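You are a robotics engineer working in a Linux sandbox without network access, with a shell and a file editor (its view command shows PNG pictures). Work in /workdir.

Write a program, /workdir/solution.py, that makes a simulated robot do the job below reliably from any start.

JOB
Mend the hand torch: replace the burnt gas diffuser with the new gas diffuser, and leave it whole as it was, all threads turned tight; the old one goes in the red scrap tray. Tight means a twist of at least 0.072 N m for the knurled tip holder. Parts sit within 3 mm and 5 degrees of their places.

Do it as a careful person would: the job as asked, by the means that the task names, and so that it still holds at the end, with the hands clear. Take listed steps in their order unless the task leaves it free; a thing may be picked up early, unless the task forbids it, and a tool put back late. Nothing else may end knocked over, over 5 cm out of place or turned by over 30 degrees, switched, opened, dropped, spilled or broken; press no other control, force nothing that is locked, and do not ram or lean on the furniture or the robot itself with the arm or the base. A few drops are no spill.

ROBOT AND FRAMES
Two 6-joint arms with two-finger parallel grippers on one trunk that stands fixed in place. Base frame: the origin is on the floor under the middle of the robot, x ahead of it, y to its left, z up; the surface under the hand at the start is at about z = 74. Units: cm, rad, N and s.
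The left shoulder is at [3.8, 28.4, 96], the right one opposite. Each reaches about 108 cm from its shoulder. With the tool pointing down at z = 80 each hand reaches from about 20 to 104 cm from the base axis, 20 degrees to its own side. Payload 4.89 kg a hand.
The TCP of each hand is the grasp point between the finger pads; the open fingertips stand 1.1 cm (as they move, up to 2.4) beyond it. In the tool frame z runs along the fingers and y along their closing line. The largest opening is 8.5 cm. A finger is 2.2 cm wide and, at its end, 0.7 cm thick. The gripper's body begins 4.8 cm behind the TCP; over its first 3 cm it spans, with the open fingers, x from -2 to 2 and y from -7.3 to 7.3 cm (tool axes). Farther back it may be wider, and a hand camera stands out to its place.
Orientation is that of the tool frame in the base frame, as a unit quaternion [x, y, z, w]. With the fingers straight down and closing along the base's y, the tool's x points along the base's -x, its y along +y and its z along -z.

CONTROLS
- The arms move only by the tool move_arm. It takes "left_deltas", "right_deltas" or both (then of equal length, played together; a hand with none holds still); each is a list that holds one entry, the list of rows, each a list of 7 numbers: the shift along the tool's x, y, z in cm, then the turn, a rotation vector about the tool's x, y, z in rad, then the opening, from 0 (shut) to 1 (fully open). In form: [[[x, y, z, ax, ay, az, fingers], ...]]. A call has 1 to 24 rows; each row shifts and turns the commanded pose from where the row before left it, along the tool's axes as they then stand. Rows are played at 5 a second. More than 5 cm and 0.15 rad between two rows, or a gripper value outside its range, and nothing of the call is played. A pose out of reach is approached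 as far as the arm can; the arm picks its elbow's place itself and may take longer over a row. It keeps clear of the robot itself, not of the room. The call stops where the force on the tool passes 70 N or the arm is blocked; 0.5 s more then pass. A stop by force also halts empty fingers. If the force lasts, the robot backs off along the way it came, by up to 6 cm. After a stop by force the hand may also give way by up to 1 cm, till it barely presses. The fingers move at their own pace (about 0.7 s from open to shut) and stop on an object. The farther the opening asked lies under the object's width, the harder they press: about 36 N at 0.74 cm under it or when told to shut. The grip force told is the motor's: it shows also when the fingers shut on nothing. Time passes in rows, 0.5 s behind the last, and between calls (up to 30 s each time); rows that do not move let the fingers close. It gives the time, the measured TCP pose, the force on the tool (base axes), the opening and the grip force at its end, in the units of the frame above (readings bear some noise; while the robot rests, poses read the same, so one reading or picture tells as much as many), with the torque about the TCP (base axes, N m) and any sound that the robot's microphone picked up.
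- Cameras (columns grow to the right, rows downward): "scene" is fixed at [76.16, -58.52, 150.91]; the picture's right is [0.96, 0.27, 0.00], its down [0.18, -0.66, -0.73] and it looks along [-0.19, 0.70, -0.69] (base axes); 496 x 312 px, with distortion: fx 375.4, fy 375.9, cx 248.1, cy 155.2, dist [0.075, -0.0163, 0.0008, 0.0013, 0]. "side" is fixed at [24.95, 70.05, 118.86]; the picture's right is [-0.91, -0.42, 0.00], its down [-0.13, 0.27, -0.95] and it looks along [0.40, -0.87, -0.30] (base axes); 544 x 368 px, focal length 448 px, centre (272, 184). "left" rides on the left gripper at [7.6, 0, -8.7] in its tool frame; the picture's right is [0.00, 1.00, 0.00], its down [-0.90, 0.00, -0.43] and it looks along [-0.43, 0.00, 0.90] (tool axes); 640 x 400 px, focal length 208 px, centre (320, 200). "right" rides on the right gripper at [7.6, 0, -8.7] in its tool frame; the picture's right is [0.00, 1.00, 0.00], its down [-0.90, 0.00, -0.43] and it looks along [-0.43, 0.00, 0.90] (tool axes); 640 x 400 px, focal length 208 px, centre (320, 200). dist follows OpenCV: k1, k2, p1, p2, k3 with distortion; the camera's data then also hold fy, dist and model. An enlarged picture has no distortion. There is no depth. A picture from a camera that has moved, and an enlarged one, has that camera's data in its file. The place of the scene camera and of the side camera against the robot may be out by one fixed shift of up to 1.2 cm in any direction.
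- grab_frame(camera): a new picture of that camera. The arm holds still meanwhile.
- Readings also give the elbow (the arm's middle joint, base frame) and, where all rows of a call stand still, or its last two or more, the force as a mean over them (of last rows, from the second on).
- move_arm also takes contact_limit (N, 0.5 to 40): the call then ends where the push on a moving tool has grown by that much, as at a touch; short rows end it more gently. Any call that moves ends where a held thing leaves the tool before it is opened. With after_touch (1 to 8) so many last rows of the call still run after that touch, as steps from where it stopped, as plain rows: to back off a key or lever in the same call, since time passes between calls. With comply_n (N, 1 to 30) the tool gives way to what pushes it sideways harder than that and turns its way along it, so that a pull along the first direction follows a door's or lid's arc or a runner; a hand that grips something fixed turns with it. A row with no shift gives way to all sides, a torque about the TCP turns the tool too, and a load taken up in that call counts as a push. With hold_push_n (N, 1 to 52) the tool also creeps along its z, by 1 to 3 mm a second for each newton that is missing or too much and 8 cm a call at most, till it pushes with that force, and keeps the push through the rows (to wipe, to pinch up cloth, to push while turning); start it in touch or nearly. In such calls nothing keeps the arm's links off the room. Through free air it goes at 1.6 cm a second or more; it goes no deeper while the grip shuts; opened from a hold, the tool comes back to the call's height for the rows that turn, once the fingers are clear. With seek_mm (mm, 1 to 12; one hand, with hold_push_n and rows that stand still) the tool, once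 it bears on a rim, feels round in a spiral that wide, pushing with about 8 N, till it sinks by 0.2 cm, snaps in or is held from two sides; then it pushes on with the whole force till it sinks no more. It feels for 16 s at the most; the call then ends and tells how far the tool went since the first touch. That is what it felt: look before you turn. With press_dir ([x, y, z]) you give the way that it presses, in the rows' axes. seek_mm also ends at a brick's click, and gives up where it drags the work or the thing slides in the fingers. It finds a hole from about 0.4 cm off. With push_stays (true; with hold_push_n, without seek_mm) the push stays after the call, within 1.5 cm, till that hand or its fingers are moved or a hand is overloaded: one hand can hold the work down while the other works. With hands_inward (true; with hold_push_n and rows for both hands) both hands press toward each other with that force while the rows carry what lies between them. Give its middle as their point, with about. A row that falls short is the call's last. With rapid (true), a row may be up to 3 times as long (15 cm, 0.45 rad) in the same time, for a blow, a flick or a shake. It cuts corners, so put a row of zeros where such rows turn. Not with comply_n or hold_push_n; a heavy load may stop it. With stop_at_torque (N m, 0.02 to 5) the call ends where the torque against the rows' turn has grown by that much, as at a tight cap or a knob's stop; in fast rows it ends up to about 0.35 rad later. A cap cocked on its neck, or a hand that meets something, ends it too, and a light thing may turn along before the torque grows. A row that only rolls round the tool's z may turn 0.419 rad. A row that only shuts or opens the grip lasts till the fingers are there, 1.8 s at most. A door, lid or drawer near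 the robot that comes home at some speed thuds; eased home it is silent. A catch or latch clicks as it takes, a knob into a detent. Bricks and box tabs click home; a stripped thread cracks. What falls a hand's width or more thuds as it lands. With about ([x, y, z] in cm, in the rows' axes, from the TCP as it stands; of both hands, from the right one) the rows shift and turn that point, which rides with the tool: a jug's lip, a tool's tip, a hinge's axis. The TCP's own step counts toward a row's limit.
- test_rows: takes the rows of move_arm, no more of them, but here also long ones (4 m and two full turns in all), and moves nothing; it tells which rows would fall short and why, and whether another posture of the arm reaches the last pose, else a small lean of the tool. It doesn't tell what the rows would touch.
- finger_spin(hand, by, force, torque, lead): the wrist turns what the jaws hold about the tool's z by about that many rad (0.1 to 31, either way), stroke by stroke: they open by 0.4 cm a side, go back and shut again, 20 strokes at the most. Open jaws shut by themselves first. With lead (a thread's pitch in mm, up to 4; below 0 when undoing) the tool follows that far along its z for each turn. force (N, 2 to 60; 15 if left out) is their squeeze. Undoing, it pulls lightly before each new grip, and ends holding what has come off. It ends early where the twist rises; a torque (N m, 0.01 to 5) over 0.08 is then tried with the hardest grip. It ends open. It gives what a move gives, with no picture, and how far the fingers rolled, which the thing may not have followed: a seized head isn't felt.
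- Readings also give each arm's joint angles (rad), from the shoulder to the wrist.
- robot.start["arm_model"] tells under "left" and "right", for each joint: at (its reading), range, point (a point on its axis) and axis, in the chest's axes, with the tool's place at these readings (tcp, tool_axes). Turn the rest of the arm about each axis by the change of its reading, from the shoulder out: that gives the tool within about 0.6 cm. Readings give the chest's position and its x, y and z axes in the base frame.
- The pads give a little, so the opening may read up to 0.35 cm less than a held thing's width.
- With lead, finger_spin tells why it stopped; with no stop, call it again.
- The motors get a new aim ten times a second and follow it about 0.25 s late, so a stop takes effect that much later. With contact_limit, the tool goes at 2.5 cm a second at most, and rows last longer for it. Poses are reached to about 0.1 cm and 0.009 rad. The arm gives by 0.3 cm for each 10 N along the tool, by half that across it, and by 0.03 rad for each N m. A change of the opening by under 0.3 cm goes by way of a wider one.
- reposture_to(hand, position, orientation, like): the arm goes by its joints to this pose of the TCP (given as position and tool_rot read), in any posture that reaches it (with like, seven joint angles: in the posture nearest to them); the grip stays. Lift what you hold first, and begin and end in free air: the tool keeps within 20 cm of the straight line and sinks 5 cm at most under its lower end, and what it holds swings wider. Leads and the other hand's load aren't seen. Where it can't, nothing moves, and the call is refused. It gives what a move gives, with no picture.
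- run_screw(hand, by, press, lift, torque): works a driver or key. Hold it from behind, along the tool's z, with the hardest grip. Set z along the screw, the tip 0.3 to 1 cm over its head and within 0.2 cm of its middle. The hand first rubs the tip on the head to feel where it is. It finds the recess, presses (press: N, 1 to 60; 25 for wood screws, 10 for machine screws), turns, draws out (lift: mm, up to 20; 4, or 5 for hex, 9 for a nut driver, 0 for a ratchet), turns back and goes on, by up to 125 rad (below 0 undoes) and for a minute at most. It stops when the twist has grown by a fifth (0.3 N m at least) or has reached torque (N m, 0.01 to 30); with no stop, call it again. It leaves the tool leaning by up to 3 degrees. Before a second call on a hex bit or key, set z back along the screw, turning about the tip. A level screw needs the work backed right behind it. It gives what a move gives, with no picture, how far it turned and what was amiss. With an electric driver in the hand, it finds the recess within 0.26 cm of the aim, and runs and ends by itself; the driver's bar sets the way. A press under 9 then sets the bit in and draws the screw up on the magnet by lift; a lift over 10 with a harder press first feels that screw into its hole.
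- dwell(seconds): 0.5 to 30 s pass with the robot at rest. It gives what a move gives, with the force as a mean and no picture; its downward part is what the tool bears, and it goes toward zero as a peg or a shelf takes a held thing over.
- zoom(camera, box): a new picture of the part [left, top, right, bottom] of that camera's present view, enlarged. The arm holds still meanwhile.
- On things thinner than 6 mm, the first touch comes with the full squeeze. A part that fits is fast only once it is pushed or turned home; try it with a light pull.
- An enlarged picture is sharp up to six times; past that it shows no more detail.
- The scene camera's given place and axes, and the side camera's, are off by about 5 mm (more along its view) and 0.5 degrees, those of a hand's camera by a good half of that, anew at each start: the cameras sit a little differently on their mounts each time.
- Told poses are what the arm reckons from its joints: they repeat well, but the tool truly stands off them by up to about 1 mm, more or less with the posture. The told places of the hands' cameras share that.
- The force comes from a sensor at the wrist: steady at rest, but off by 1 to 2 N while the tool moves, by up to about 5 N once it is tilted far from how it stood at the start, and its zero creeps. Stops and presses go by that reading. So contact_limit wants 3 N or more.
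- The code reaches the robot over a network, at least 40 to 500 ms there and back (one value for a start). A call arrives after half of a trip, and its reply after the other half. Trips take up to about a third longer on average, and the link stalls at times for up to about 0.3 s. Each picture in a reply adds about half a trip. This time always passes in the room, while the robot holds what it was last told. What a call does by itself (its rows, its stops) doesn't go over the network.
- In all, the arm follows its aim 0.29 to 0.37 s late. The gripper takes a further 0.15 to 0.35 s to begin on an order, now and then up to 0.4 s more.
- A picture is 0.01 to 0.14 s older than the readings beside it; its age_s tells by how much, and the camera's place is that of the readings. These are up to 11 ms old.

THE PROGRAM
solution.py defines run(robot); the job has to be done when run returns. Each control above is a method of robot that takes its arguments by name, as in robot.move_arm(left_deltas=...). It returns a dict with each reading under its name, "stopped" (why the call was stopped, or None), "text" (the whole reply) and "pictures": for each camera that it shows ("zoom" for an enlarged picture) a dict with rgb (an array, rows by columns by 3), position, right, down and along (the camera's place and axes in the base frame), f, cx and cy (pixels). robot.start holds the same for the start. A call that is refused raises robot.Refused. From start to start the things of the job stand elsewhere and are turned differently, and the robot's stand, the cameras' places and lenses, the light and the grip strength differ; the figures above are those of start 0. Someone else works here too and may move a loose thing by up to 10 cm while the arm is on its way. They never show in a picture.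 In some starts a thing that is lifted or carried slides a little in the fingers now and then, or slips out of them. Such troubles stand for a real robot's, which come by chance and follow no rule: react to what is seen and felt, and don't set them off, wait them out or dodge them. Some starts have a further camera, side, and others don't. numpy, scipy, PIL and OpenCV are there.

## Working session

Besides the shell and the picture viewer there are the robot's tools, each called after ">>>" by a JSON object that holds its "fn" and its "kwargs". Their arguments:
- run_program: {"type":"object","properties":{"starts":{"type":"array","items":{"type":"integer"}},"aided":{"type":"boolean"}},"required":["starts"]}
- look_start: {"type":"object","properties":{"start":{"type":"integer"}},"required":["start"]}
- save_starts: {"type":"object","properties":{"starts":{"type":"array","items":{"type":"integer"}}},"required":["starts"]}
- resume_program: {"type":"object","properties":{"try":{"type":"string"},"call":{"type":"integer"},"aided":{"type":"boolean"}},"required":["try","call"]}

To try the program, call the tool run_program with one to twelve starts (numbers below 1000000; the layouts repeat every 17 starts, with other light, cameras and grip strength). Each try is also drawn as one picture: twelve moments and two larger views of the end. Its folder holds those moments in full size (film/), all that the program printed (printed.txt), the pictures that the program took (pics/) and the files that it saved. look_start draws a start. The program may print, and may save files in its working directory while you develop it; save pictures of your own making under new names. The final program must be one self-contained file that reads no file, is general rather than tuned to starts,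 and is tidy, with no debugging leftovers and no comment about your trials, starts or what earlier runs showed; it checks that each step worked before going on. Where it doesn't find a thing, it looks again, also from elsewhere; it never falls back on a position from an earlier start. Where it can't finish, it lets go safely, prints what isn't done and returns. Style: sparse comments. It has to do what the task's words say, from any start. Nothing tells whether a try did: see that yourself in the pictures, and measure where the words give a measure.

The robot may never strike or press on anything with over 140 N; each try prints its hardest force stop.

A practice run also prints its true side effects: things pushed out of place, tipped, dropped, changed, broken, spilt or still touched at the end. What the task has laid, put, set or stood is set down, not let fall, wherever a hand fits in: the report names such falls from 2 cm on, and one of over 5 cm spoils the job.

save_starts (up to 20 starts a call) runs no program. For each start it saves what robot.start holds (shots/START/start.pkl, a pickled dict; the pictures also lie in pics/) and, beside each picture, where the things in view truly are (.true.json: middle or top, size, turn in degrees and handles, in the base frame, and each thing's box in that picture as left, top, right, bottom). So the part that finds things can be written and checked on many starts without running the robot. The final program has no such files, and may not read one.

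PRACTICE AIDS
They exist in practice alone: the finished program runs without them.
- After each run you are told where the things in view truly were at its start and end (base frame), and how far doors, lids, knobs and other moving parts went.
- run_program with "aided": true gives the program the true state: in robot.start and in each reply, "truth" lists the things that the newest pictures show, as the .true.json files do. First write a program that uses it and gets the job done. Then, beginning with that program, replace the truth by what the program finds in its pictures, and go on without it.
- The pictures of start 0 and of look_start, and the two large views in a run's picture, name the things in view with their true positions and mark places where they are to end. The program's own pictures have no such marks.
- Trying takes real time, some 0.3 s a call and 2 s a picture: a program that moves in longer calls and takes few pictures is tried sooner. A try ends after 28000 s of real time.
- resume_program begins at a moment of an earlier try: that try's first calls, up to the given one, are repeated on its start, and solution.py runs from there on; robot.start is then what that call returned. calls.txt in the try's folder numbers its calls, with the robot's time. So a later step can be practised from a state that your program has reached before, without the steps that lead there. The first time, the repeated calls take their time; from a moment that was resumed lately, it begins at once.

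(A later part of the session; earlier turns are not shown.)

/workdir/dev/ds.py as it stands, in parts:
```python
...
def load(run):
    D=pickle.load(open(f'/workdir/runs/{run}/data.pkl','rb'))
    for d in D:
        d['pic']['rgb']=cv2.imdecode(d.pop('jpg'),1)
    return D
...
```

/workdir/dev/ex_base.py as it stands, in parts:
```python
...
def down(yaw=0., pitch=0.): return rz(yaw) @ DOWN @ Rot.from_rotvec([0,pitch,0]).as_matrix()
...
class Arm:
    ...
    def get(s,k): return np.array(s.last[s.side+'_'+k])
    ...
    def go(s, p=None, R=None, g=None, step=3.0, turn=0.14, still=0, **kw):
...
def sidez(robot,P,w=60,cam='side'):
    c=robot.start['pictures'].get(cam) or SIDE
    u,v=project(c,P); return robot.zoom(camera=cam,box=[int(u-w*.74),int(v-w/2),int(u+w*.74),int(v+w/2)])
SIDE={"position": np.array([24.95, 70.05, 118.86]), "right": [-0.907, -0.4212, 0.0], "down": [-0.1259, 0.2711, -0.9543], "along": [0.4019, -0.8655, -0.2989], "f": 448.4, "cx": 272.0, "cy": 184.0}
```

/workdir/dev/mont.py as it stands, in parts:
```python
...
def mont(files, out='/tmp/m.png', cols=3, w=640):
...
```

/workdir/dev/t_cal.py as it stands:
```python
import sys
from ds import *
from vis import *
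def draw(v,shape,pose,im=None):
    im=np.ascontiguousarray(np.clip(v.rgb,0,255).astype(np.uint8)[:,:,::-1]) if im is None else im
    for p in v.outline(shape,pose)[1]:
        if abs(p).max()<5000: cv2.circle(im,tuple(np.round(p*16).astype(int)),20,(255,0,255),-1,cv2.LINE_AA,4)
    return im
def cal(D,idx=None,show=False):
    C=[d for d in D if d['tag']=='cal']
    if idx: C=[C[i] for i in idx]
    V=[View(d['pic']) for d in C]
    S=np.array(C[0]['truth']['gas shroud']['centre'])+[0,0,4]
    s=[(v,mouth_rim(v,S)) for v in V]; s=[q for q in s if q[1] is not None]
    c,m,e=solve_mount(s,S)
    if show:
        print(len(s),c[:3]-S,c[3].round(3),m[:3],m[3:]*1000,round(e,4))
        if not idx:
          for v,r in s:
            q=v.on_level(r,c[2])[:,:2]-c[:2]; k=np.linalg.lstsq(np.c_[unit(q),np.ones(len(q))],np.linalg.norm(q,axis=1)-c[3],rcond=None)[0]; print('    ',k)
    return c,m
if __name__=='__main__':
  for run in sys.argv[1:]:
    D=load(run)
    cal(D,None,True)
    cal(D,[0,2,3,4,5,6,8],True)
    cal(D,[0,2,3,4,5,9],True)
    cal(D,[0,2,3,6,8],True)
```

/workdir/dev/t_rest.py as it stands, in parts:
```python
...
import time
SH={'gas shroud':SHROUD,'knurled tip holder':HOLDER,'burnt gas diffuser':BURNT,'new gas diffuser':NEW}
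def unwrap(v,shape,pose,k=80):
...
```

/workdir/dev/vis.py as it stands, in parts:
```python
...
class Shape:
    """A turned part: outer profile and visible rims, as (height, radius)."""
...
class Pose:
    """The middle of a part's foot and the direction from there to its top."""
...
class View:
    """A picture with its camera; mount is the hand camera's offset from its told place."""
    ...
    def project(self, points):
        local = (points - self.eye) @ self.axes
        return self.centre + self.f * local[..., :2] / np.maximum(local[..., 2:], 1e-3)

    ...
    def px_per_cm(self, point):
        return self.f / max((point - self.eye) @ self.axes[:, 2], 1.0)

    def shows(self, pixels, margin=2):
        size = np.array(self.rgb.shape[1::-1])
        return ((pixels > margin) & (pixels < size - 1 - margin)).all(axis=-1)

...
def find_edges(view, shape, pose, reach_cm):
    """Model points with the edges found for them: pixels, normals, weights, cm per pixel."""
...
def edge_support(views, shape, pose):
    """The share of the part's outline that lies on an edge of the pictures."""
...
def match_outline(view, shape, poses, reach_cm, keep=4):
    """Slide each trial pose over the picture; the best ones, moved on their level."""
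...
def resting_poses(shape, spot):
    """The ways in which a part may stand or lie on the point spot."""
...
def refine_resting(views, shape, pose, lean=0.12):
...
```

View /tmp/m.png

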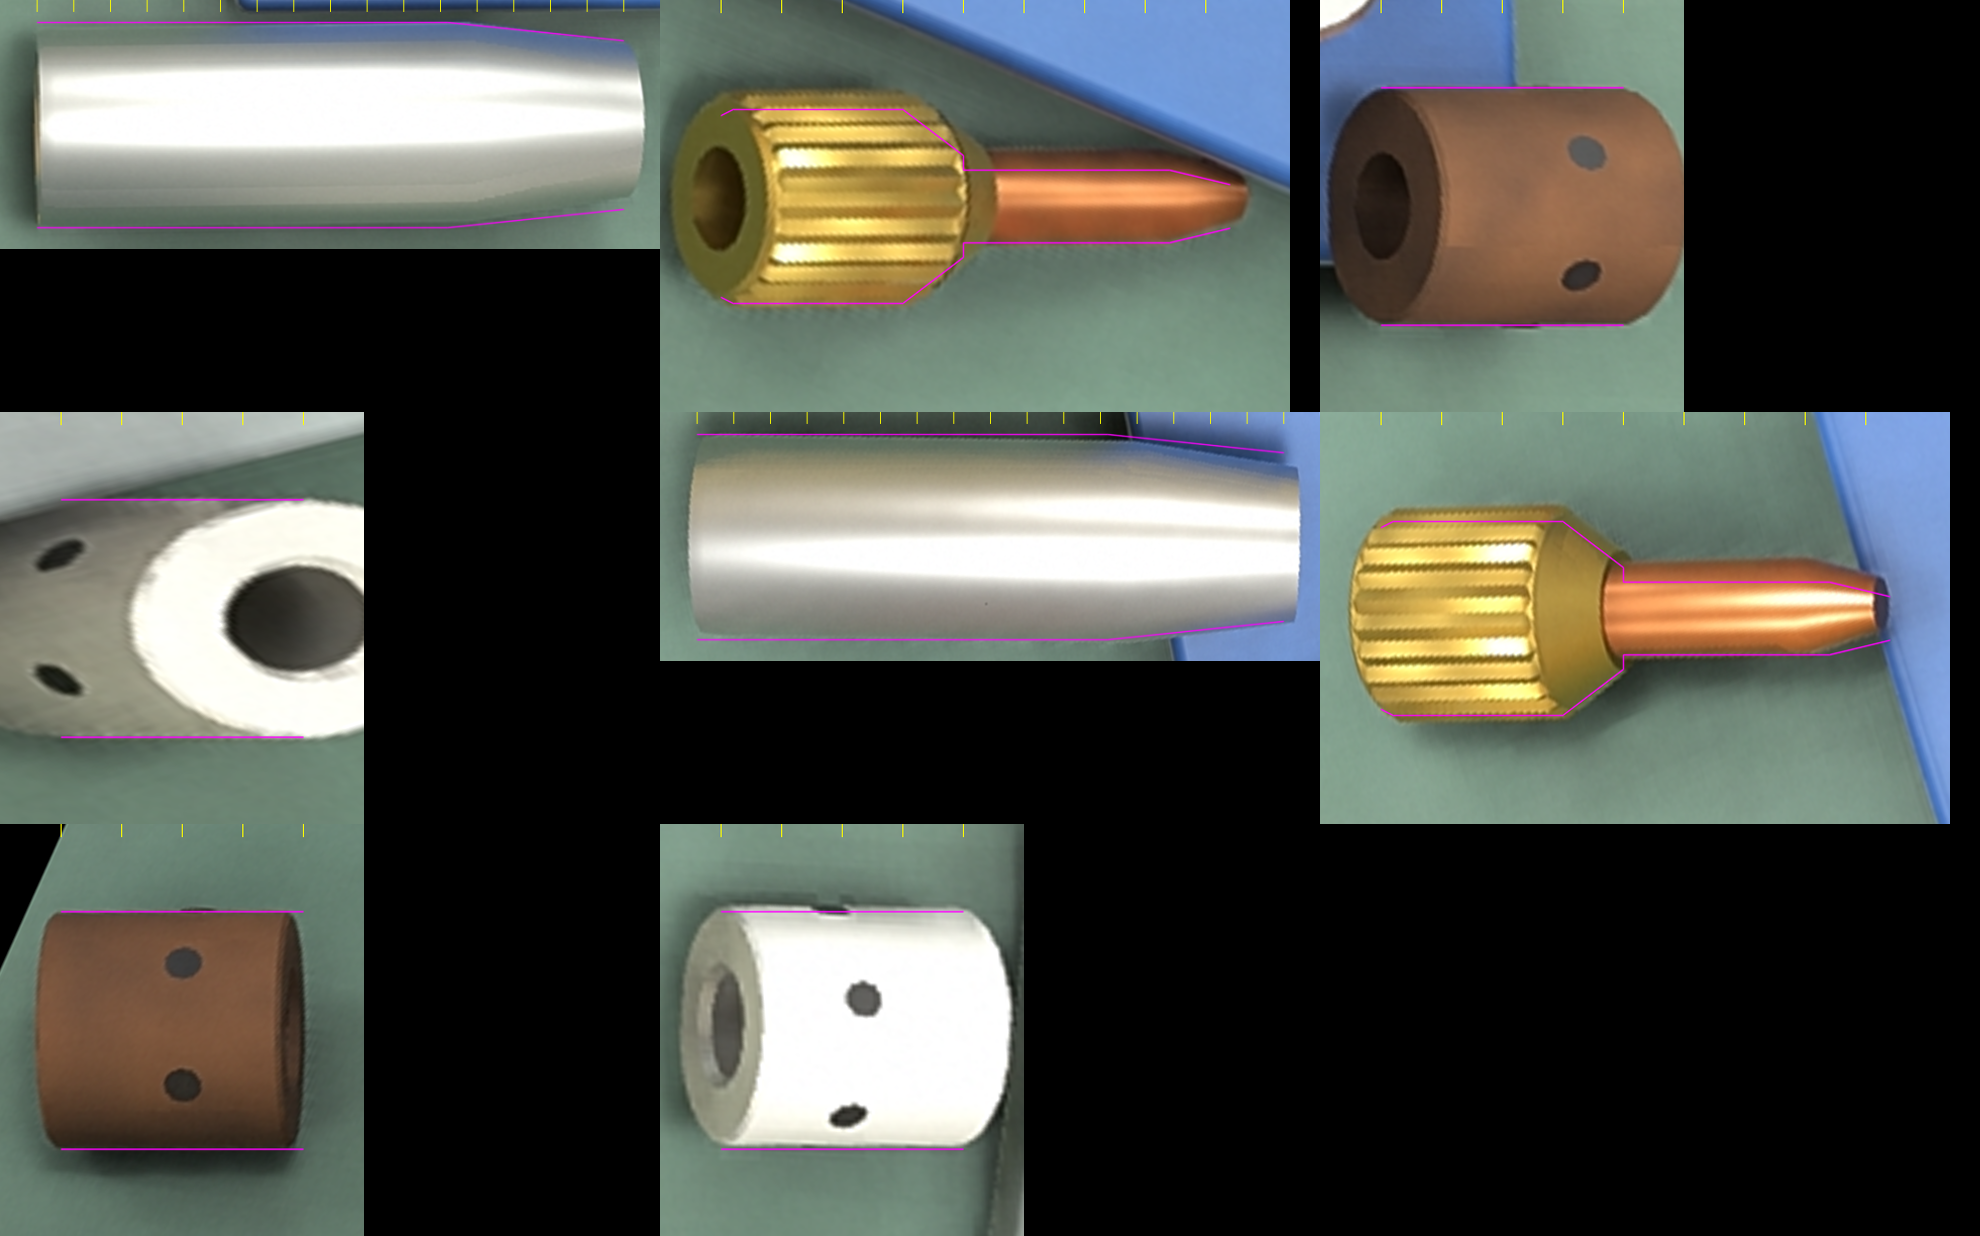

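```bash
cd /workdir/dev; cat > t_dims.py <<'EOF'
from t_rest import *
def mk(n,q):
    if n=='s': return Shape('s',[(0,q[0]),(q[1],q[0]),(8,q[2])],[(0,q[0]),(0,q[3]),(8,q[2]),(8,0.785)],'')
    if n=='h': return Shape('h',[(0,q[0]),(q[1],q[0]),(q[2],q[3]),(q[2],q[4]),(q[5],q[4]),(q[8],q[6])],[(0,q[0]),(0,q[7]),(q[1],q[0]),(q[2],q[4]),(q[8],q[6])],'')
    if n=='d': return Shape('d',[(0,q[0]),(q[2],q[0])],[(0,q[0]),(0,q[1]),(q[2],q[0]),(q[2],q[1])],'')
Q={'s':[1.38,5.8,1.06,1.1],'h':[.86,1.5,2.0,.5,.39,3.5,.21,.43,4.2],'d':[.98,.45,2.0]}
NM={'gas shroud':'s','knurled tip holder':'h','burnt gas diffuser':'d','new gas diffuser':'d'}
G={k:[] for k in Q}
for run in ['010_start1','010_start3']:
    D=load(run); c,m=cal(D)
    for n,k in NM.items():
        sh=mk(k,Q[k])
        T=[d for d in D if d['tag']=='rest' and d['part']==n]; C=np.array(T[-1]['truth'][n]['centre'])
        V=[View(d['pic'],m) for d in T]; V=[v for v in V if v.shows(v.project(C),20)]
        if len(V)<2: continue
        f=[refine_resting(V,sh,p) for p in match_outline(V[1],sh,resting_poses(SH[n],np.array([*C[:2],74.])),1.0)]
        G[k].append([V,max(f,key=lambda p:edge_support(V,sh,p)),True])
    G['s'].append([[View(d['pic'],m) for d in D if d['tag']=='cal'],Pose(c[:3]-8*UP,UP),False])
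    G['h'].append([[View(d['pic'],m) for d in D if d['tag']=='torch' and d['state']==3],Pose(c[:3]-4.4*UP,UP),False])
    G['d'].append([[View(d['pic'],m) for d in D if d['tag']=='torch' and d['state']==2],Pose(c[:3]-6.4*UP,UP),False])
def sup(V,sh,p):
    t=0
    for v in V:
        pts,px,nr,w,sc=find_edges(v,sh,p,0.06); miss=((v.project(pts)-px)*nr).sum(1)/max(0.025*sc,.8); t+=np.mean(w*np.exp(-miss**2))
    return t/len(V)
for k in Q:
    q=np.array(Q[k])
    for it in range(3):
        for i in range(len(q)):
            ds=np.arange(-.08,.081,.01)*(3 if (k,i) in (('s',1),('h',5)) else 1)
            sc=[sum(sup(V,mk(k,q+d*np.eye(len(q))[i]),p) for V,p,_ in G[k]) for d in ds]
            q[i]+=ds[np.argmax(np.convolve(sc,[.25,.5,.25],'same'))]
        for g in G[k]:
            if g[2]: g[1]=refine_resting(g[0],mk(k,q),g[1])
        print(k,q,[round(edge_support(V,mk(k,q),p),2) for V,p,_ in G[k]])
v=View([d for d in D if d['tag']=='torch' and d['state']==1][0]['pic'],m)
st=Shape('st',[(0,1.0),(1.6,1.0),(1.6,.35),(3.6,.35),(3.6,.4),(4.6,.4)],[(0,1.0),(1.6,1.0),(4.6,.33)],'')
mont([draw(v,st,Pose(c[:3]-8*UP,UP))]+[draw(G[j][-1][0][i],mk(j,Q[j]),G[j][-1][1]) for j,i in (('h',0),('d',0))],cols=3,w=640)
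EOF
python3 t_dims.py
```

```text
s [1.36 5.83 1.05 1.13] [0.79, 0.82, 0.69, 0.83]
s [1.36 5.8  1.05 1.14] [0.79, 0.82, 0.69, 0.83]
s [1.36 5.8  1.05 1.14] [0.79, 0.82, 0.69, 0.83]
h [0.83 1.53 1.95 0.52 0.39 3.47 0.22 0.36 4.18] [0.5, 0.8, 0.73, 0.81]
h [0.83 1.53 1.96 0.45 0.39 3.47 0.22 0.29 4.17] [0.5, 0.79, 0.75, 0.8]
h [0.83 1.53 1.96 0.45 0.39 3.47 0.22 0.22 4.17] [0.5, 0.79, 0.75, 0.8]
d [0.97 0.43 1.98] [0.59, 0.67, 0.79, 0.75, 0.78]
d [0.97 0.42 1.97] [0.62, 0.67, 0.82, 0.75, 0.78]
d [0.97 0.42 1.96] [0.64, 0.67, 0.82, 0.73, 0.79]
```

View /tmp/m.png

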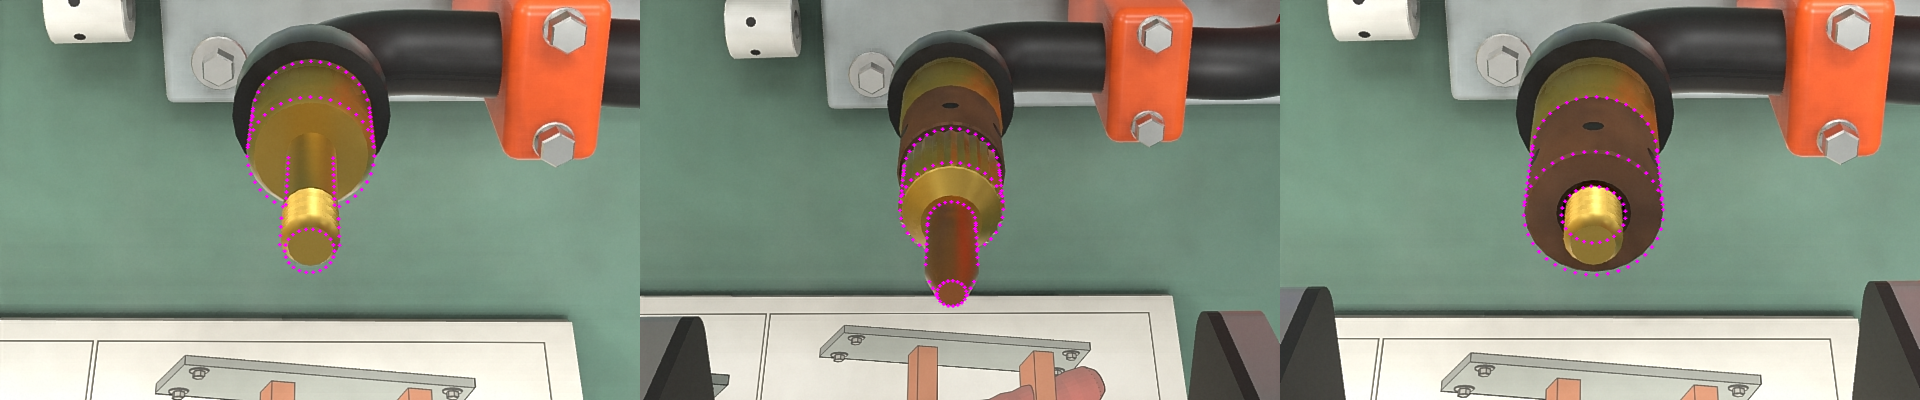

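```bash
cd /workdir/dev; cat > t_geo.py <<'EOF'
from t_rest import *
import json, tri, itertools
def vw(f):
    c=json.load(open(f+'.json')); c['rgb']=cv2.imread(f+'.png')[:,:,::-1]; return View(c)
def box(im,v,o,lo,hi,col=(0,255,255)):
    P=np.array(list(itertools.product(*zip(lo,hi))))+o; q=v.project(P)
    for i in range(8):
        for b in (1,2,4):
            if not i&b: cv2.line(im,tuple(q[i].round().astype(int)),tuple(q[i|b].round().astype(int)),col,1,cv2.LINE_AA)
def ball(im,v,p,r,col=(255,0,255)):
    cv2.circle(im,tuple(v.project(np.array(p)).round().astype(int)),int(r*v.px_per_cm(np.array(p))),col,1,cv2.LINE_AA)
def cradle(v,o):
    im=np.ascontiguousarray(v.rgb.astype(np.uint8)[:,:,::-1]); o=np.array([o[0],o[1],74])
    box(im,v,o,(-4,-4,0),(4,19,.7)); box(im,v,o,(-1.9,3.3,0),(1.9,5.3,9.6)); box(im,v,o,(-2.9,14,0),(2.9,16.4,7.6))
    for p,r in [((0,0,10.6),1.45),((0,0,9),.85),((0,2,8),.85),((0,7,7.7),.85),((0,9.5,6.8),1.9),((0,13,5.6),1.9),((0,19,3.5),1.8),((0,25,1.2),1.1)]: ball(im,v,o+p,r)
    return im
ims=[]
D=load('010_start3'); c,m=cal(D)
ims+=[cradle(View(D[i]['pic'],m),c) for i in (5,10,11)]
for f in ('002_start0/pics/001_zoom','002_start0/pics/009_zoom'): ims.append(cradle(vw('../runs/'+f),(65.5,0)))
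v=View(D[34]['pic'],m); im=cradle(v,c); ims.append(im[20:220,300:620])
mont(ims,cols=3,w=640)
D=load('010_start1'); c,m=cal(D)
for i in (0,1):
    v=View(D[i]['pic'],m); g=v.rgb.min(axis=2)>170
    n,l,st,_=cv2.connectedComponentsWithStats(g.astype(np.uint8)); k=l[int(v.project(np.array([74,-2,80.]))[1]),int(v.project(np.array([74,-2,80.]))[0])]
    print(st[k])
cv2.imwrite('/tmp/leaf.png',bgr(D[0]))
EOF
python3 t_geo.py
```

```text
[     0      0    640    400 232330]
[  215   184   231   167 19464]
```

View /tmp/m.png

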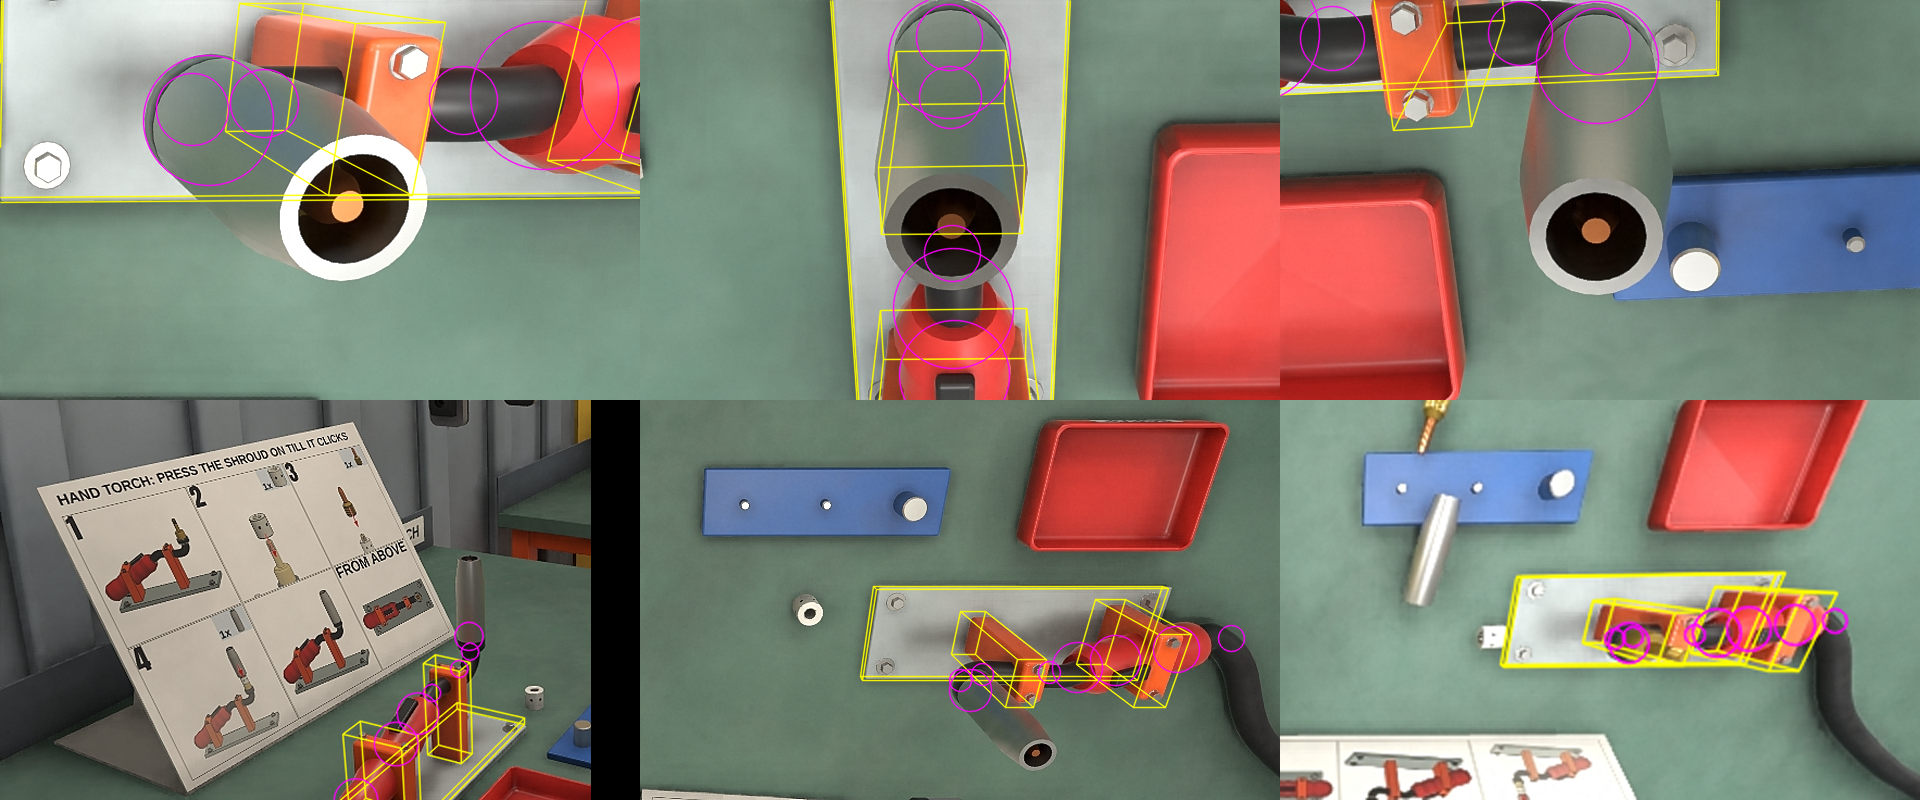

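```bash
cd /workdir/dev; cat > e8.py <<'EOF'
def run(robot):
    a=Arm(robot,'left'); D=[]
    P=np.array([48,20,104.]); al=np.array(SIDE['along']); h=np.arctan2(al[1],al[0])
    for yaw,g in ((h+np.pi,1.),(h+np.pi,.4),(h+np.pi/2,.4)):
        a.go(P,down(yaw),g=g,still=3)
        r=sidez(robot,P+[0,0,9],210); D.append((r['pictures']['zoom'],a.p,a.R,float(a.get('opening'))))
    pickle.dump(D,open('hand.pkl','wb'))
EOF
cat ex_base.py e8.py > ../solution.py
cat > p2_hand_model.py <<'EOF'


def hand_balls(opening):
    """The gripper, its camera and the wrist as balls (x, y, z, radius) in the tool frame."""
    half, tip = opening / 2, fingertip(opening)
    balls = [(x, side * (half + 0.38), tip - back, 0.4)
             for side in (-1, 1) for x in (-0.7, 0, 0.7) for back in (0.45, 1.1, 1.8, 2.5, 3.2)]
    knuckle = np.array([5.0 + 0.16 * opening, -6.6 - 0.1 * opening])
    root = np.array([half + 1.2, tip - 4.3])
    for share in np.linspace(0, 1, 6):
        y, z = root + share * (knuckle - root)
        balls += [(x, side * y, z, 0.95) for side in (-1, 1) for x in (-0.5, 0.5)]
        y, z = root - [0.5, 0] + share * (np.array([1.3, -7.5]) - root)
        balls += [(x, side * y, z, 0.7) for side in (-1, 1) for x in (-1.3, 1.3)]
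    balls += [(0, side * 4.5, -8.3, 1.6) for side in (-1, 1)]
    balls += [(0, 0, z, 3.9) for z in (-9.0, -11, -13, -15)] + [(0, 0, z, 4.3) for z in (-17.5, -20)]
    balls += [(8.3, y, -10.0, 2.6) for y in (-0.8, 0.8)] + [(5.5, 0, -12.0, 1.8)]
    return np.array(balls)


def fingertip(opening):
    """How far the fingertips stand beyond the TCP."""
    return float(np.interp(opening, [0, 2, 4, 6, 8.5], [2.4, 2.38, 2.2, 1.85, 1.1]))
EOF
cat > t_hand.py <<'EOF'
from t_rest import *
exec(open('p2_hand_model.py').read())
ims=[]
for pic,p,R,o in pickle.load(open('../runs/011_start0/hand.pkl','rb')):
    v=View(pic); im=np.ascontiguousarray((255*(v.rgb/255)**.5).astype(np.uint8)[:,:,::-1]); im=cv2.resize(im,None,fx=2,fy=2)
    for b in hand_balls(o):
        q=p+R@b[:3]; cv2.circle(im,tuple((v.project(q)*2).round().astype(int)),int(2*b[3]*v.px_per_cm(q)),(255,0,255),1,cv2.LINE_AA)
    ims.append(im[:,220:860])
cv2.imwrite('/tmp/m.png',np.hstack(ims))
EOF
```

```text
(no output)
```

>>> {"fn": "run_program", "kwargs": {"starts": [0], "aided": true}}

```text
start 0: the program crashed; ended at 5 s after 2 calls; force stops 0; side effects: none; picture: runs/011_start0/film.png
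truly, at the start (base frame, cm): new gas diffuser middle [63.3, -9.5, 75.0], turned -172.0 degrees; gas shroud middle [65.5, 0.0, 89.2], turned -90.0 degrees; red scrap tray top [53.7, 12.0, 74.4], turned -90.0 degrees; scrap tray middle [53.7, 12.0, 75.2], turned -90.0 degrees
truly, at the end (base frame, cm): new gas diffuser middle [63.3, -9.5, 75.0], turned -172.0 degrees; gas shroud middle [65.5, 0.0, 89.2], turned -90.0 degrees; red scrap tray top [53.7, 12.0, 74.4], turned -90.0 degrees; scrap tray middle [53.7, 12.0, 75.2], turned -90.0 degrees
Traceback (most recent call last):
  File "solution.py", line 78, in run
    r=sidez(robot,P+[0,0,9],210); D.append((r['pictures']['zoom'],a.p,a.R,float(a.get('opening'))))
  File "solution.py", line 71, in sidez
    u,v=project(c,P); return robot.zoom(camera=cam,box=[int(u-w*.74),int(v-w/2),int(u+w*.74),int(v+w/2)])
                             ~~~~~~~~~~^^^^^^^^^^^^^^^^^^^^^^^^^^^^^^^^^^^^^^^^^^^^^^^^^^^^^^^^^^^^^^^^^^
Refused: -10 is not a number from 0 to 368
```

```bash
cd /workdir/dev; python3 t_hand.py
```

```text
Traceback (most recent call last):
  File "/workdir/dev/t_hand.py", line 4, in <module>
    for pic,p,R,o in pickle.load(open('../runs/011_start0/hand.pkl','rb')):
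                                 ~~~~^^^^^^^^^^^^^^^^^^^^^^^^^^^^^^^^^^^^
FileNotFoundError: [Errno 2] No such file or directory: '../runs/011_start0/hand.pkl'
```

View /tmp/m.png

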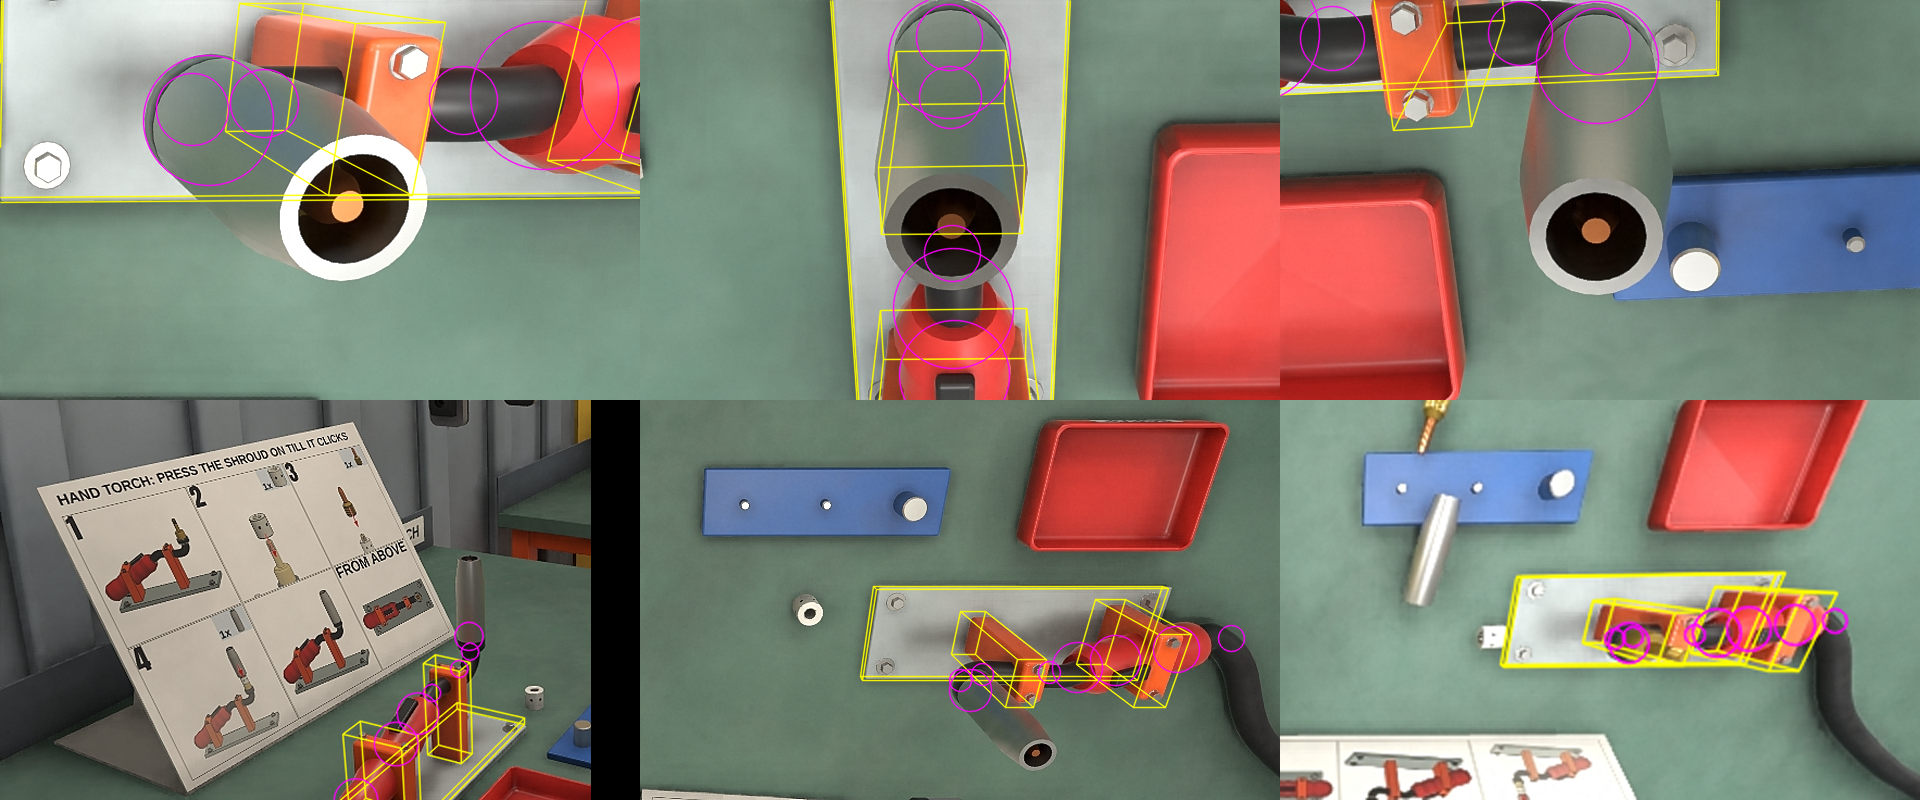

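```bash
cd /workdir/dev; sed -i 's/P=np.array(\[48,20,104.\])/P=np.array([46,22,95.])/' e8.py; cat ex_base.py e8.py > ../solution.py; sed -i 's/011_start0/012_start0/' t_hand.py
```

```text
(no output)
```

>>> {"fn": "run_program", "kwargs": {"starts": [0]}}

```text
start 0: the program ran to its end; ended at 11 s after 6 calls; force stops 0; side effects: none; picture: runs/012_start0/film.png
truly, at the start (base frame, cm): new gas diffuser middle [63.3, -9.5, 75.0], turned -172.0 degrees; gas shroud middle [65.5, 0.0, 89.2], turned -90.0 degrees; red scrap tray top [53.7, 12.0, 74.4], turned -90.0 degrees; scrap tray middle [53.7, 12.0, 75.2], turned -90.0 degrees
truly, at the end (base frame, cm): new gas diffuser middle [63.3, -9.5, 75.0], turned -172.0 degrees; gas shroud middle [65.5, 0.0, 89.2], turned -90.0 degrees; red scrap tray top [53.7, 12.0, 74.4], turned -90.0 degrees; scrap tray middle [53.7, 12.0, 75.2], turned -90.0 degrees
```

```bash
cd /workdir/dev; python3 t_hand.py
```

```text
(no output)
```

View /tmp/m.png

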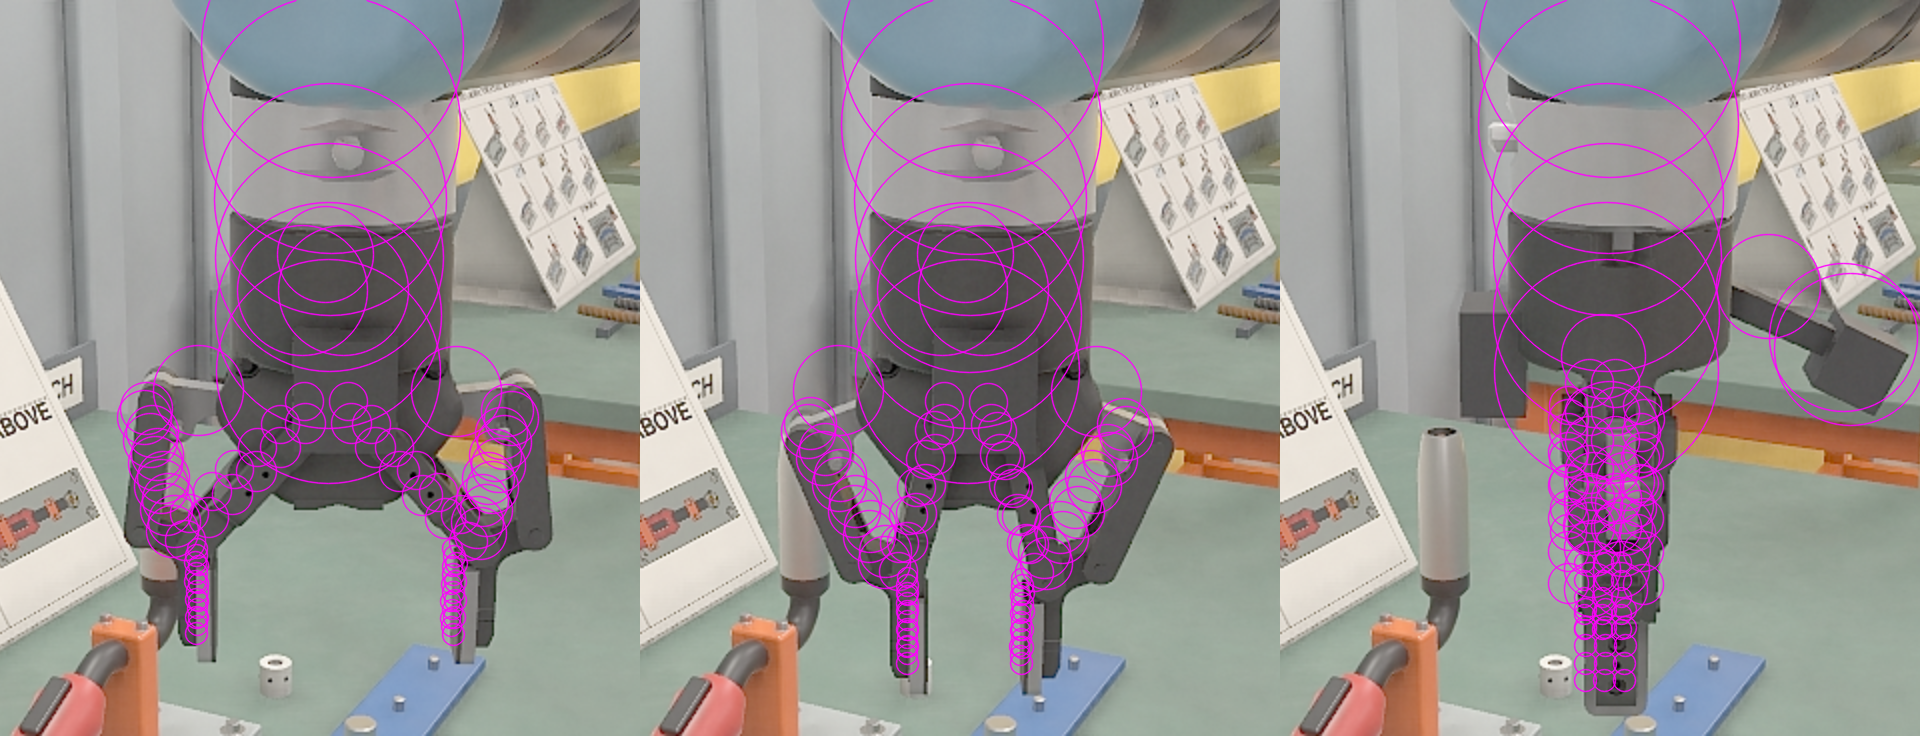

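```bash
cd /workdir/dev; cat > t_col.py <<'EOF'
from t_rest import *
import json
def table_colour(rgb):
    px=rgb.reshape(-1,3)[::7].astype(np.float32)
    g=px[(px[:,1]>1.08*px[:,0])&(px[:,1]>0.98*px[:,2])&(px[:,1]>60)]
    return np.median(g,axis=0),len(g)/len(px)
R={}
for s in range(17):
    d=pickle.load(open(f'../shots/{s}/start.pkl','rb')); T={}
    for f in glob.glob(f'../shots/{s}/pics/*.true.json'):
        for t in json.load(open(f))['things']: T[t['name']]=t
    S=np.array([*T['gas shroud']['centre'][:2],74]); tr=np.array(T['red scrap tray']['top'])
    for cam in ('right','left','scene'):
        pic=d['pictures'][cam]; tc,sh=table_colour(pic['rgb'])
        v=View(pic,gain=np.array([110,140,120])/tc)
        R.setdefault('table'+cam[0],[]).append([*tc,sh*100])
        if cam=='scene': continue
        P={'post1':S+[0,5,9],'post1s':S+[-1.8,5,5],'post2':S+[-1.3,15,6.8],'handle':S+[0,18,5.5],'tray':tr,'blue':S+[-12,-12,.8],'plate':S+[-2.5,0,.6],'dif':np.array(T['new gas diffuser']['centre'])+[0.7,0,1]}
        if 'leaflet' in T: P['leaf']=np.array(T['leaflet']['centre'])*[1,1,0]+[-8.5,0,76]
        for k,p in P.items():
            u,w=v.project(p).round().astype(int)
            if 0<=u<640 and 0<=w<225:
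                c=v.rgb[w,u]; R.setdefault(k,[]).append([*cv2.cvtColor((c/255).reshape(1,1,3),cv2.COLOR_RGB2HSV)[0,0]])
for run in ['010_start1','010_start3']:
    D=load(run)
    for d in D:
        if d['tag']!='survey': continue
        tc,_=table_colour(d['pic']['rgb']); v=View(d['pic'],gain=np.array([110,140,120])/tc)
        for n in list(SH)[:3]:
            u,w=v.project(np.array(D[-1]['truth'][n]['centre'])).round().astype(int)
            if 3<=u<637 and 3<=w<225:
                for c in v.rgb[w-1:w+2,u-1:u+2].reshape(-1,3): R.setdefault(n,[]).append([*cv2.cvtColor((c/255).reshape(1,1,3),cv2.COLOR_RGB2HSV)[0,0]])
for k,a in R.items():
    a=np.array(a)
    if not k.startswith('table'): a[:,0]=(a[:,0]+60)%360-60
    print(k,len(a),*[np.percentile(a[:,i],[0,10,50,90,100]).round(2) for i in range(a.shape[1])])
EOF
python3 t_col.py
```

```text
tabler 17 [ 87.  102.2 116.  126.  134. ] [116. 129. 141. 158. 163.] [107.  114.4 122.  137.4 147. ] [36.49 45.09 48.5  52.97 56.31]
post1 23 [11.92 13.78 18.64 22.21 25.24] [0.32 0.49 0.62 0.69 0.75] [0.39 0.53 0.87 0.99 1.03]
post1s 31 [ 13.64  14.14  15.67  73.07 144.24] [0.04 0.06 0.58 0.72 0.75] [0.59 0.68 0.8  0.86 0.89]
post2 29 [14.29 15.92 18.8  22.42 30.21] [0.21 0.43 0.55 0.65 0.72] [0.7  0.84 0.93 1.01 1.04]
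handle 28 [ 2.21  2.77  3.48  4.97 47.25] [0.18 0.65 0.71 0.73 0.74] [0.4  0.81 0.88 0.93 0.95]
tray 34 [2.29 2.55 3.84 6.26 8.62] [0.36 0.39 0.6  0.71 0.73] [0.82 0.87 0.94 0.98 1.  ]
blue 34 [213.76 213.87 215.12 216.64 217.07] [0.38 0.38 0.52 0.57 0.59] [0.67 0.75 0.79 0.86 0.88]
plate 33 [123.12 127.71 135.76 143.8  153.75] [0.05 0.05 0.06 0.07 0.08] [0.79 0.82 0.84 0.88 0.9 ]
dif 28 [ 59.09  80.79 121.94 167.   188.23] [0.01 0.03 0.06 0.17 0.24] [0.44 0.54 0.9  0.99 1.02]
tablel 17 [ 99.  103.4 111.  123.8 127. ] [127.  133.2 142.  153.8 161. ] [111.  115.4 126.  138.4 144. ] [39.81 40.   45.32 52.05 54.27]
tables 17 [ 74.   86.  101.  118.2 139. ] [ 93.  105.6 124.  145.8 164. ] [ 80.   92.  108.  130.8 140. ] [ 0.07 24.28 36.79 44.71 49.11]
leaf 8 [40.01 53.62 70.62 84.44 92.  ] [0.03 0.04 0.07 0.12 0.17] [0.61 0.65 0.89 0.91 0.92]
gas shroud 54 [ 56.85  64.54  79.45 148.42 159.08] [0.02 0.02 0.06 0.08 0.09] [0.46 0.5  0.71 1.06 1.06]
knurled tip holder 54 [ 28.52  31.85  42.54 142.65 145.72] [0.12 0.14 0.37 0.66 0.75] [0.2  0.26 0.46 0.74 1.03]
burnt gas diffuser 36 [24.36 24.87 25.62 26.35 29.36] [0.41 0.44 0.47 0.5  0.51] [0.38 0.4  0.53 0.55 0.59]
```

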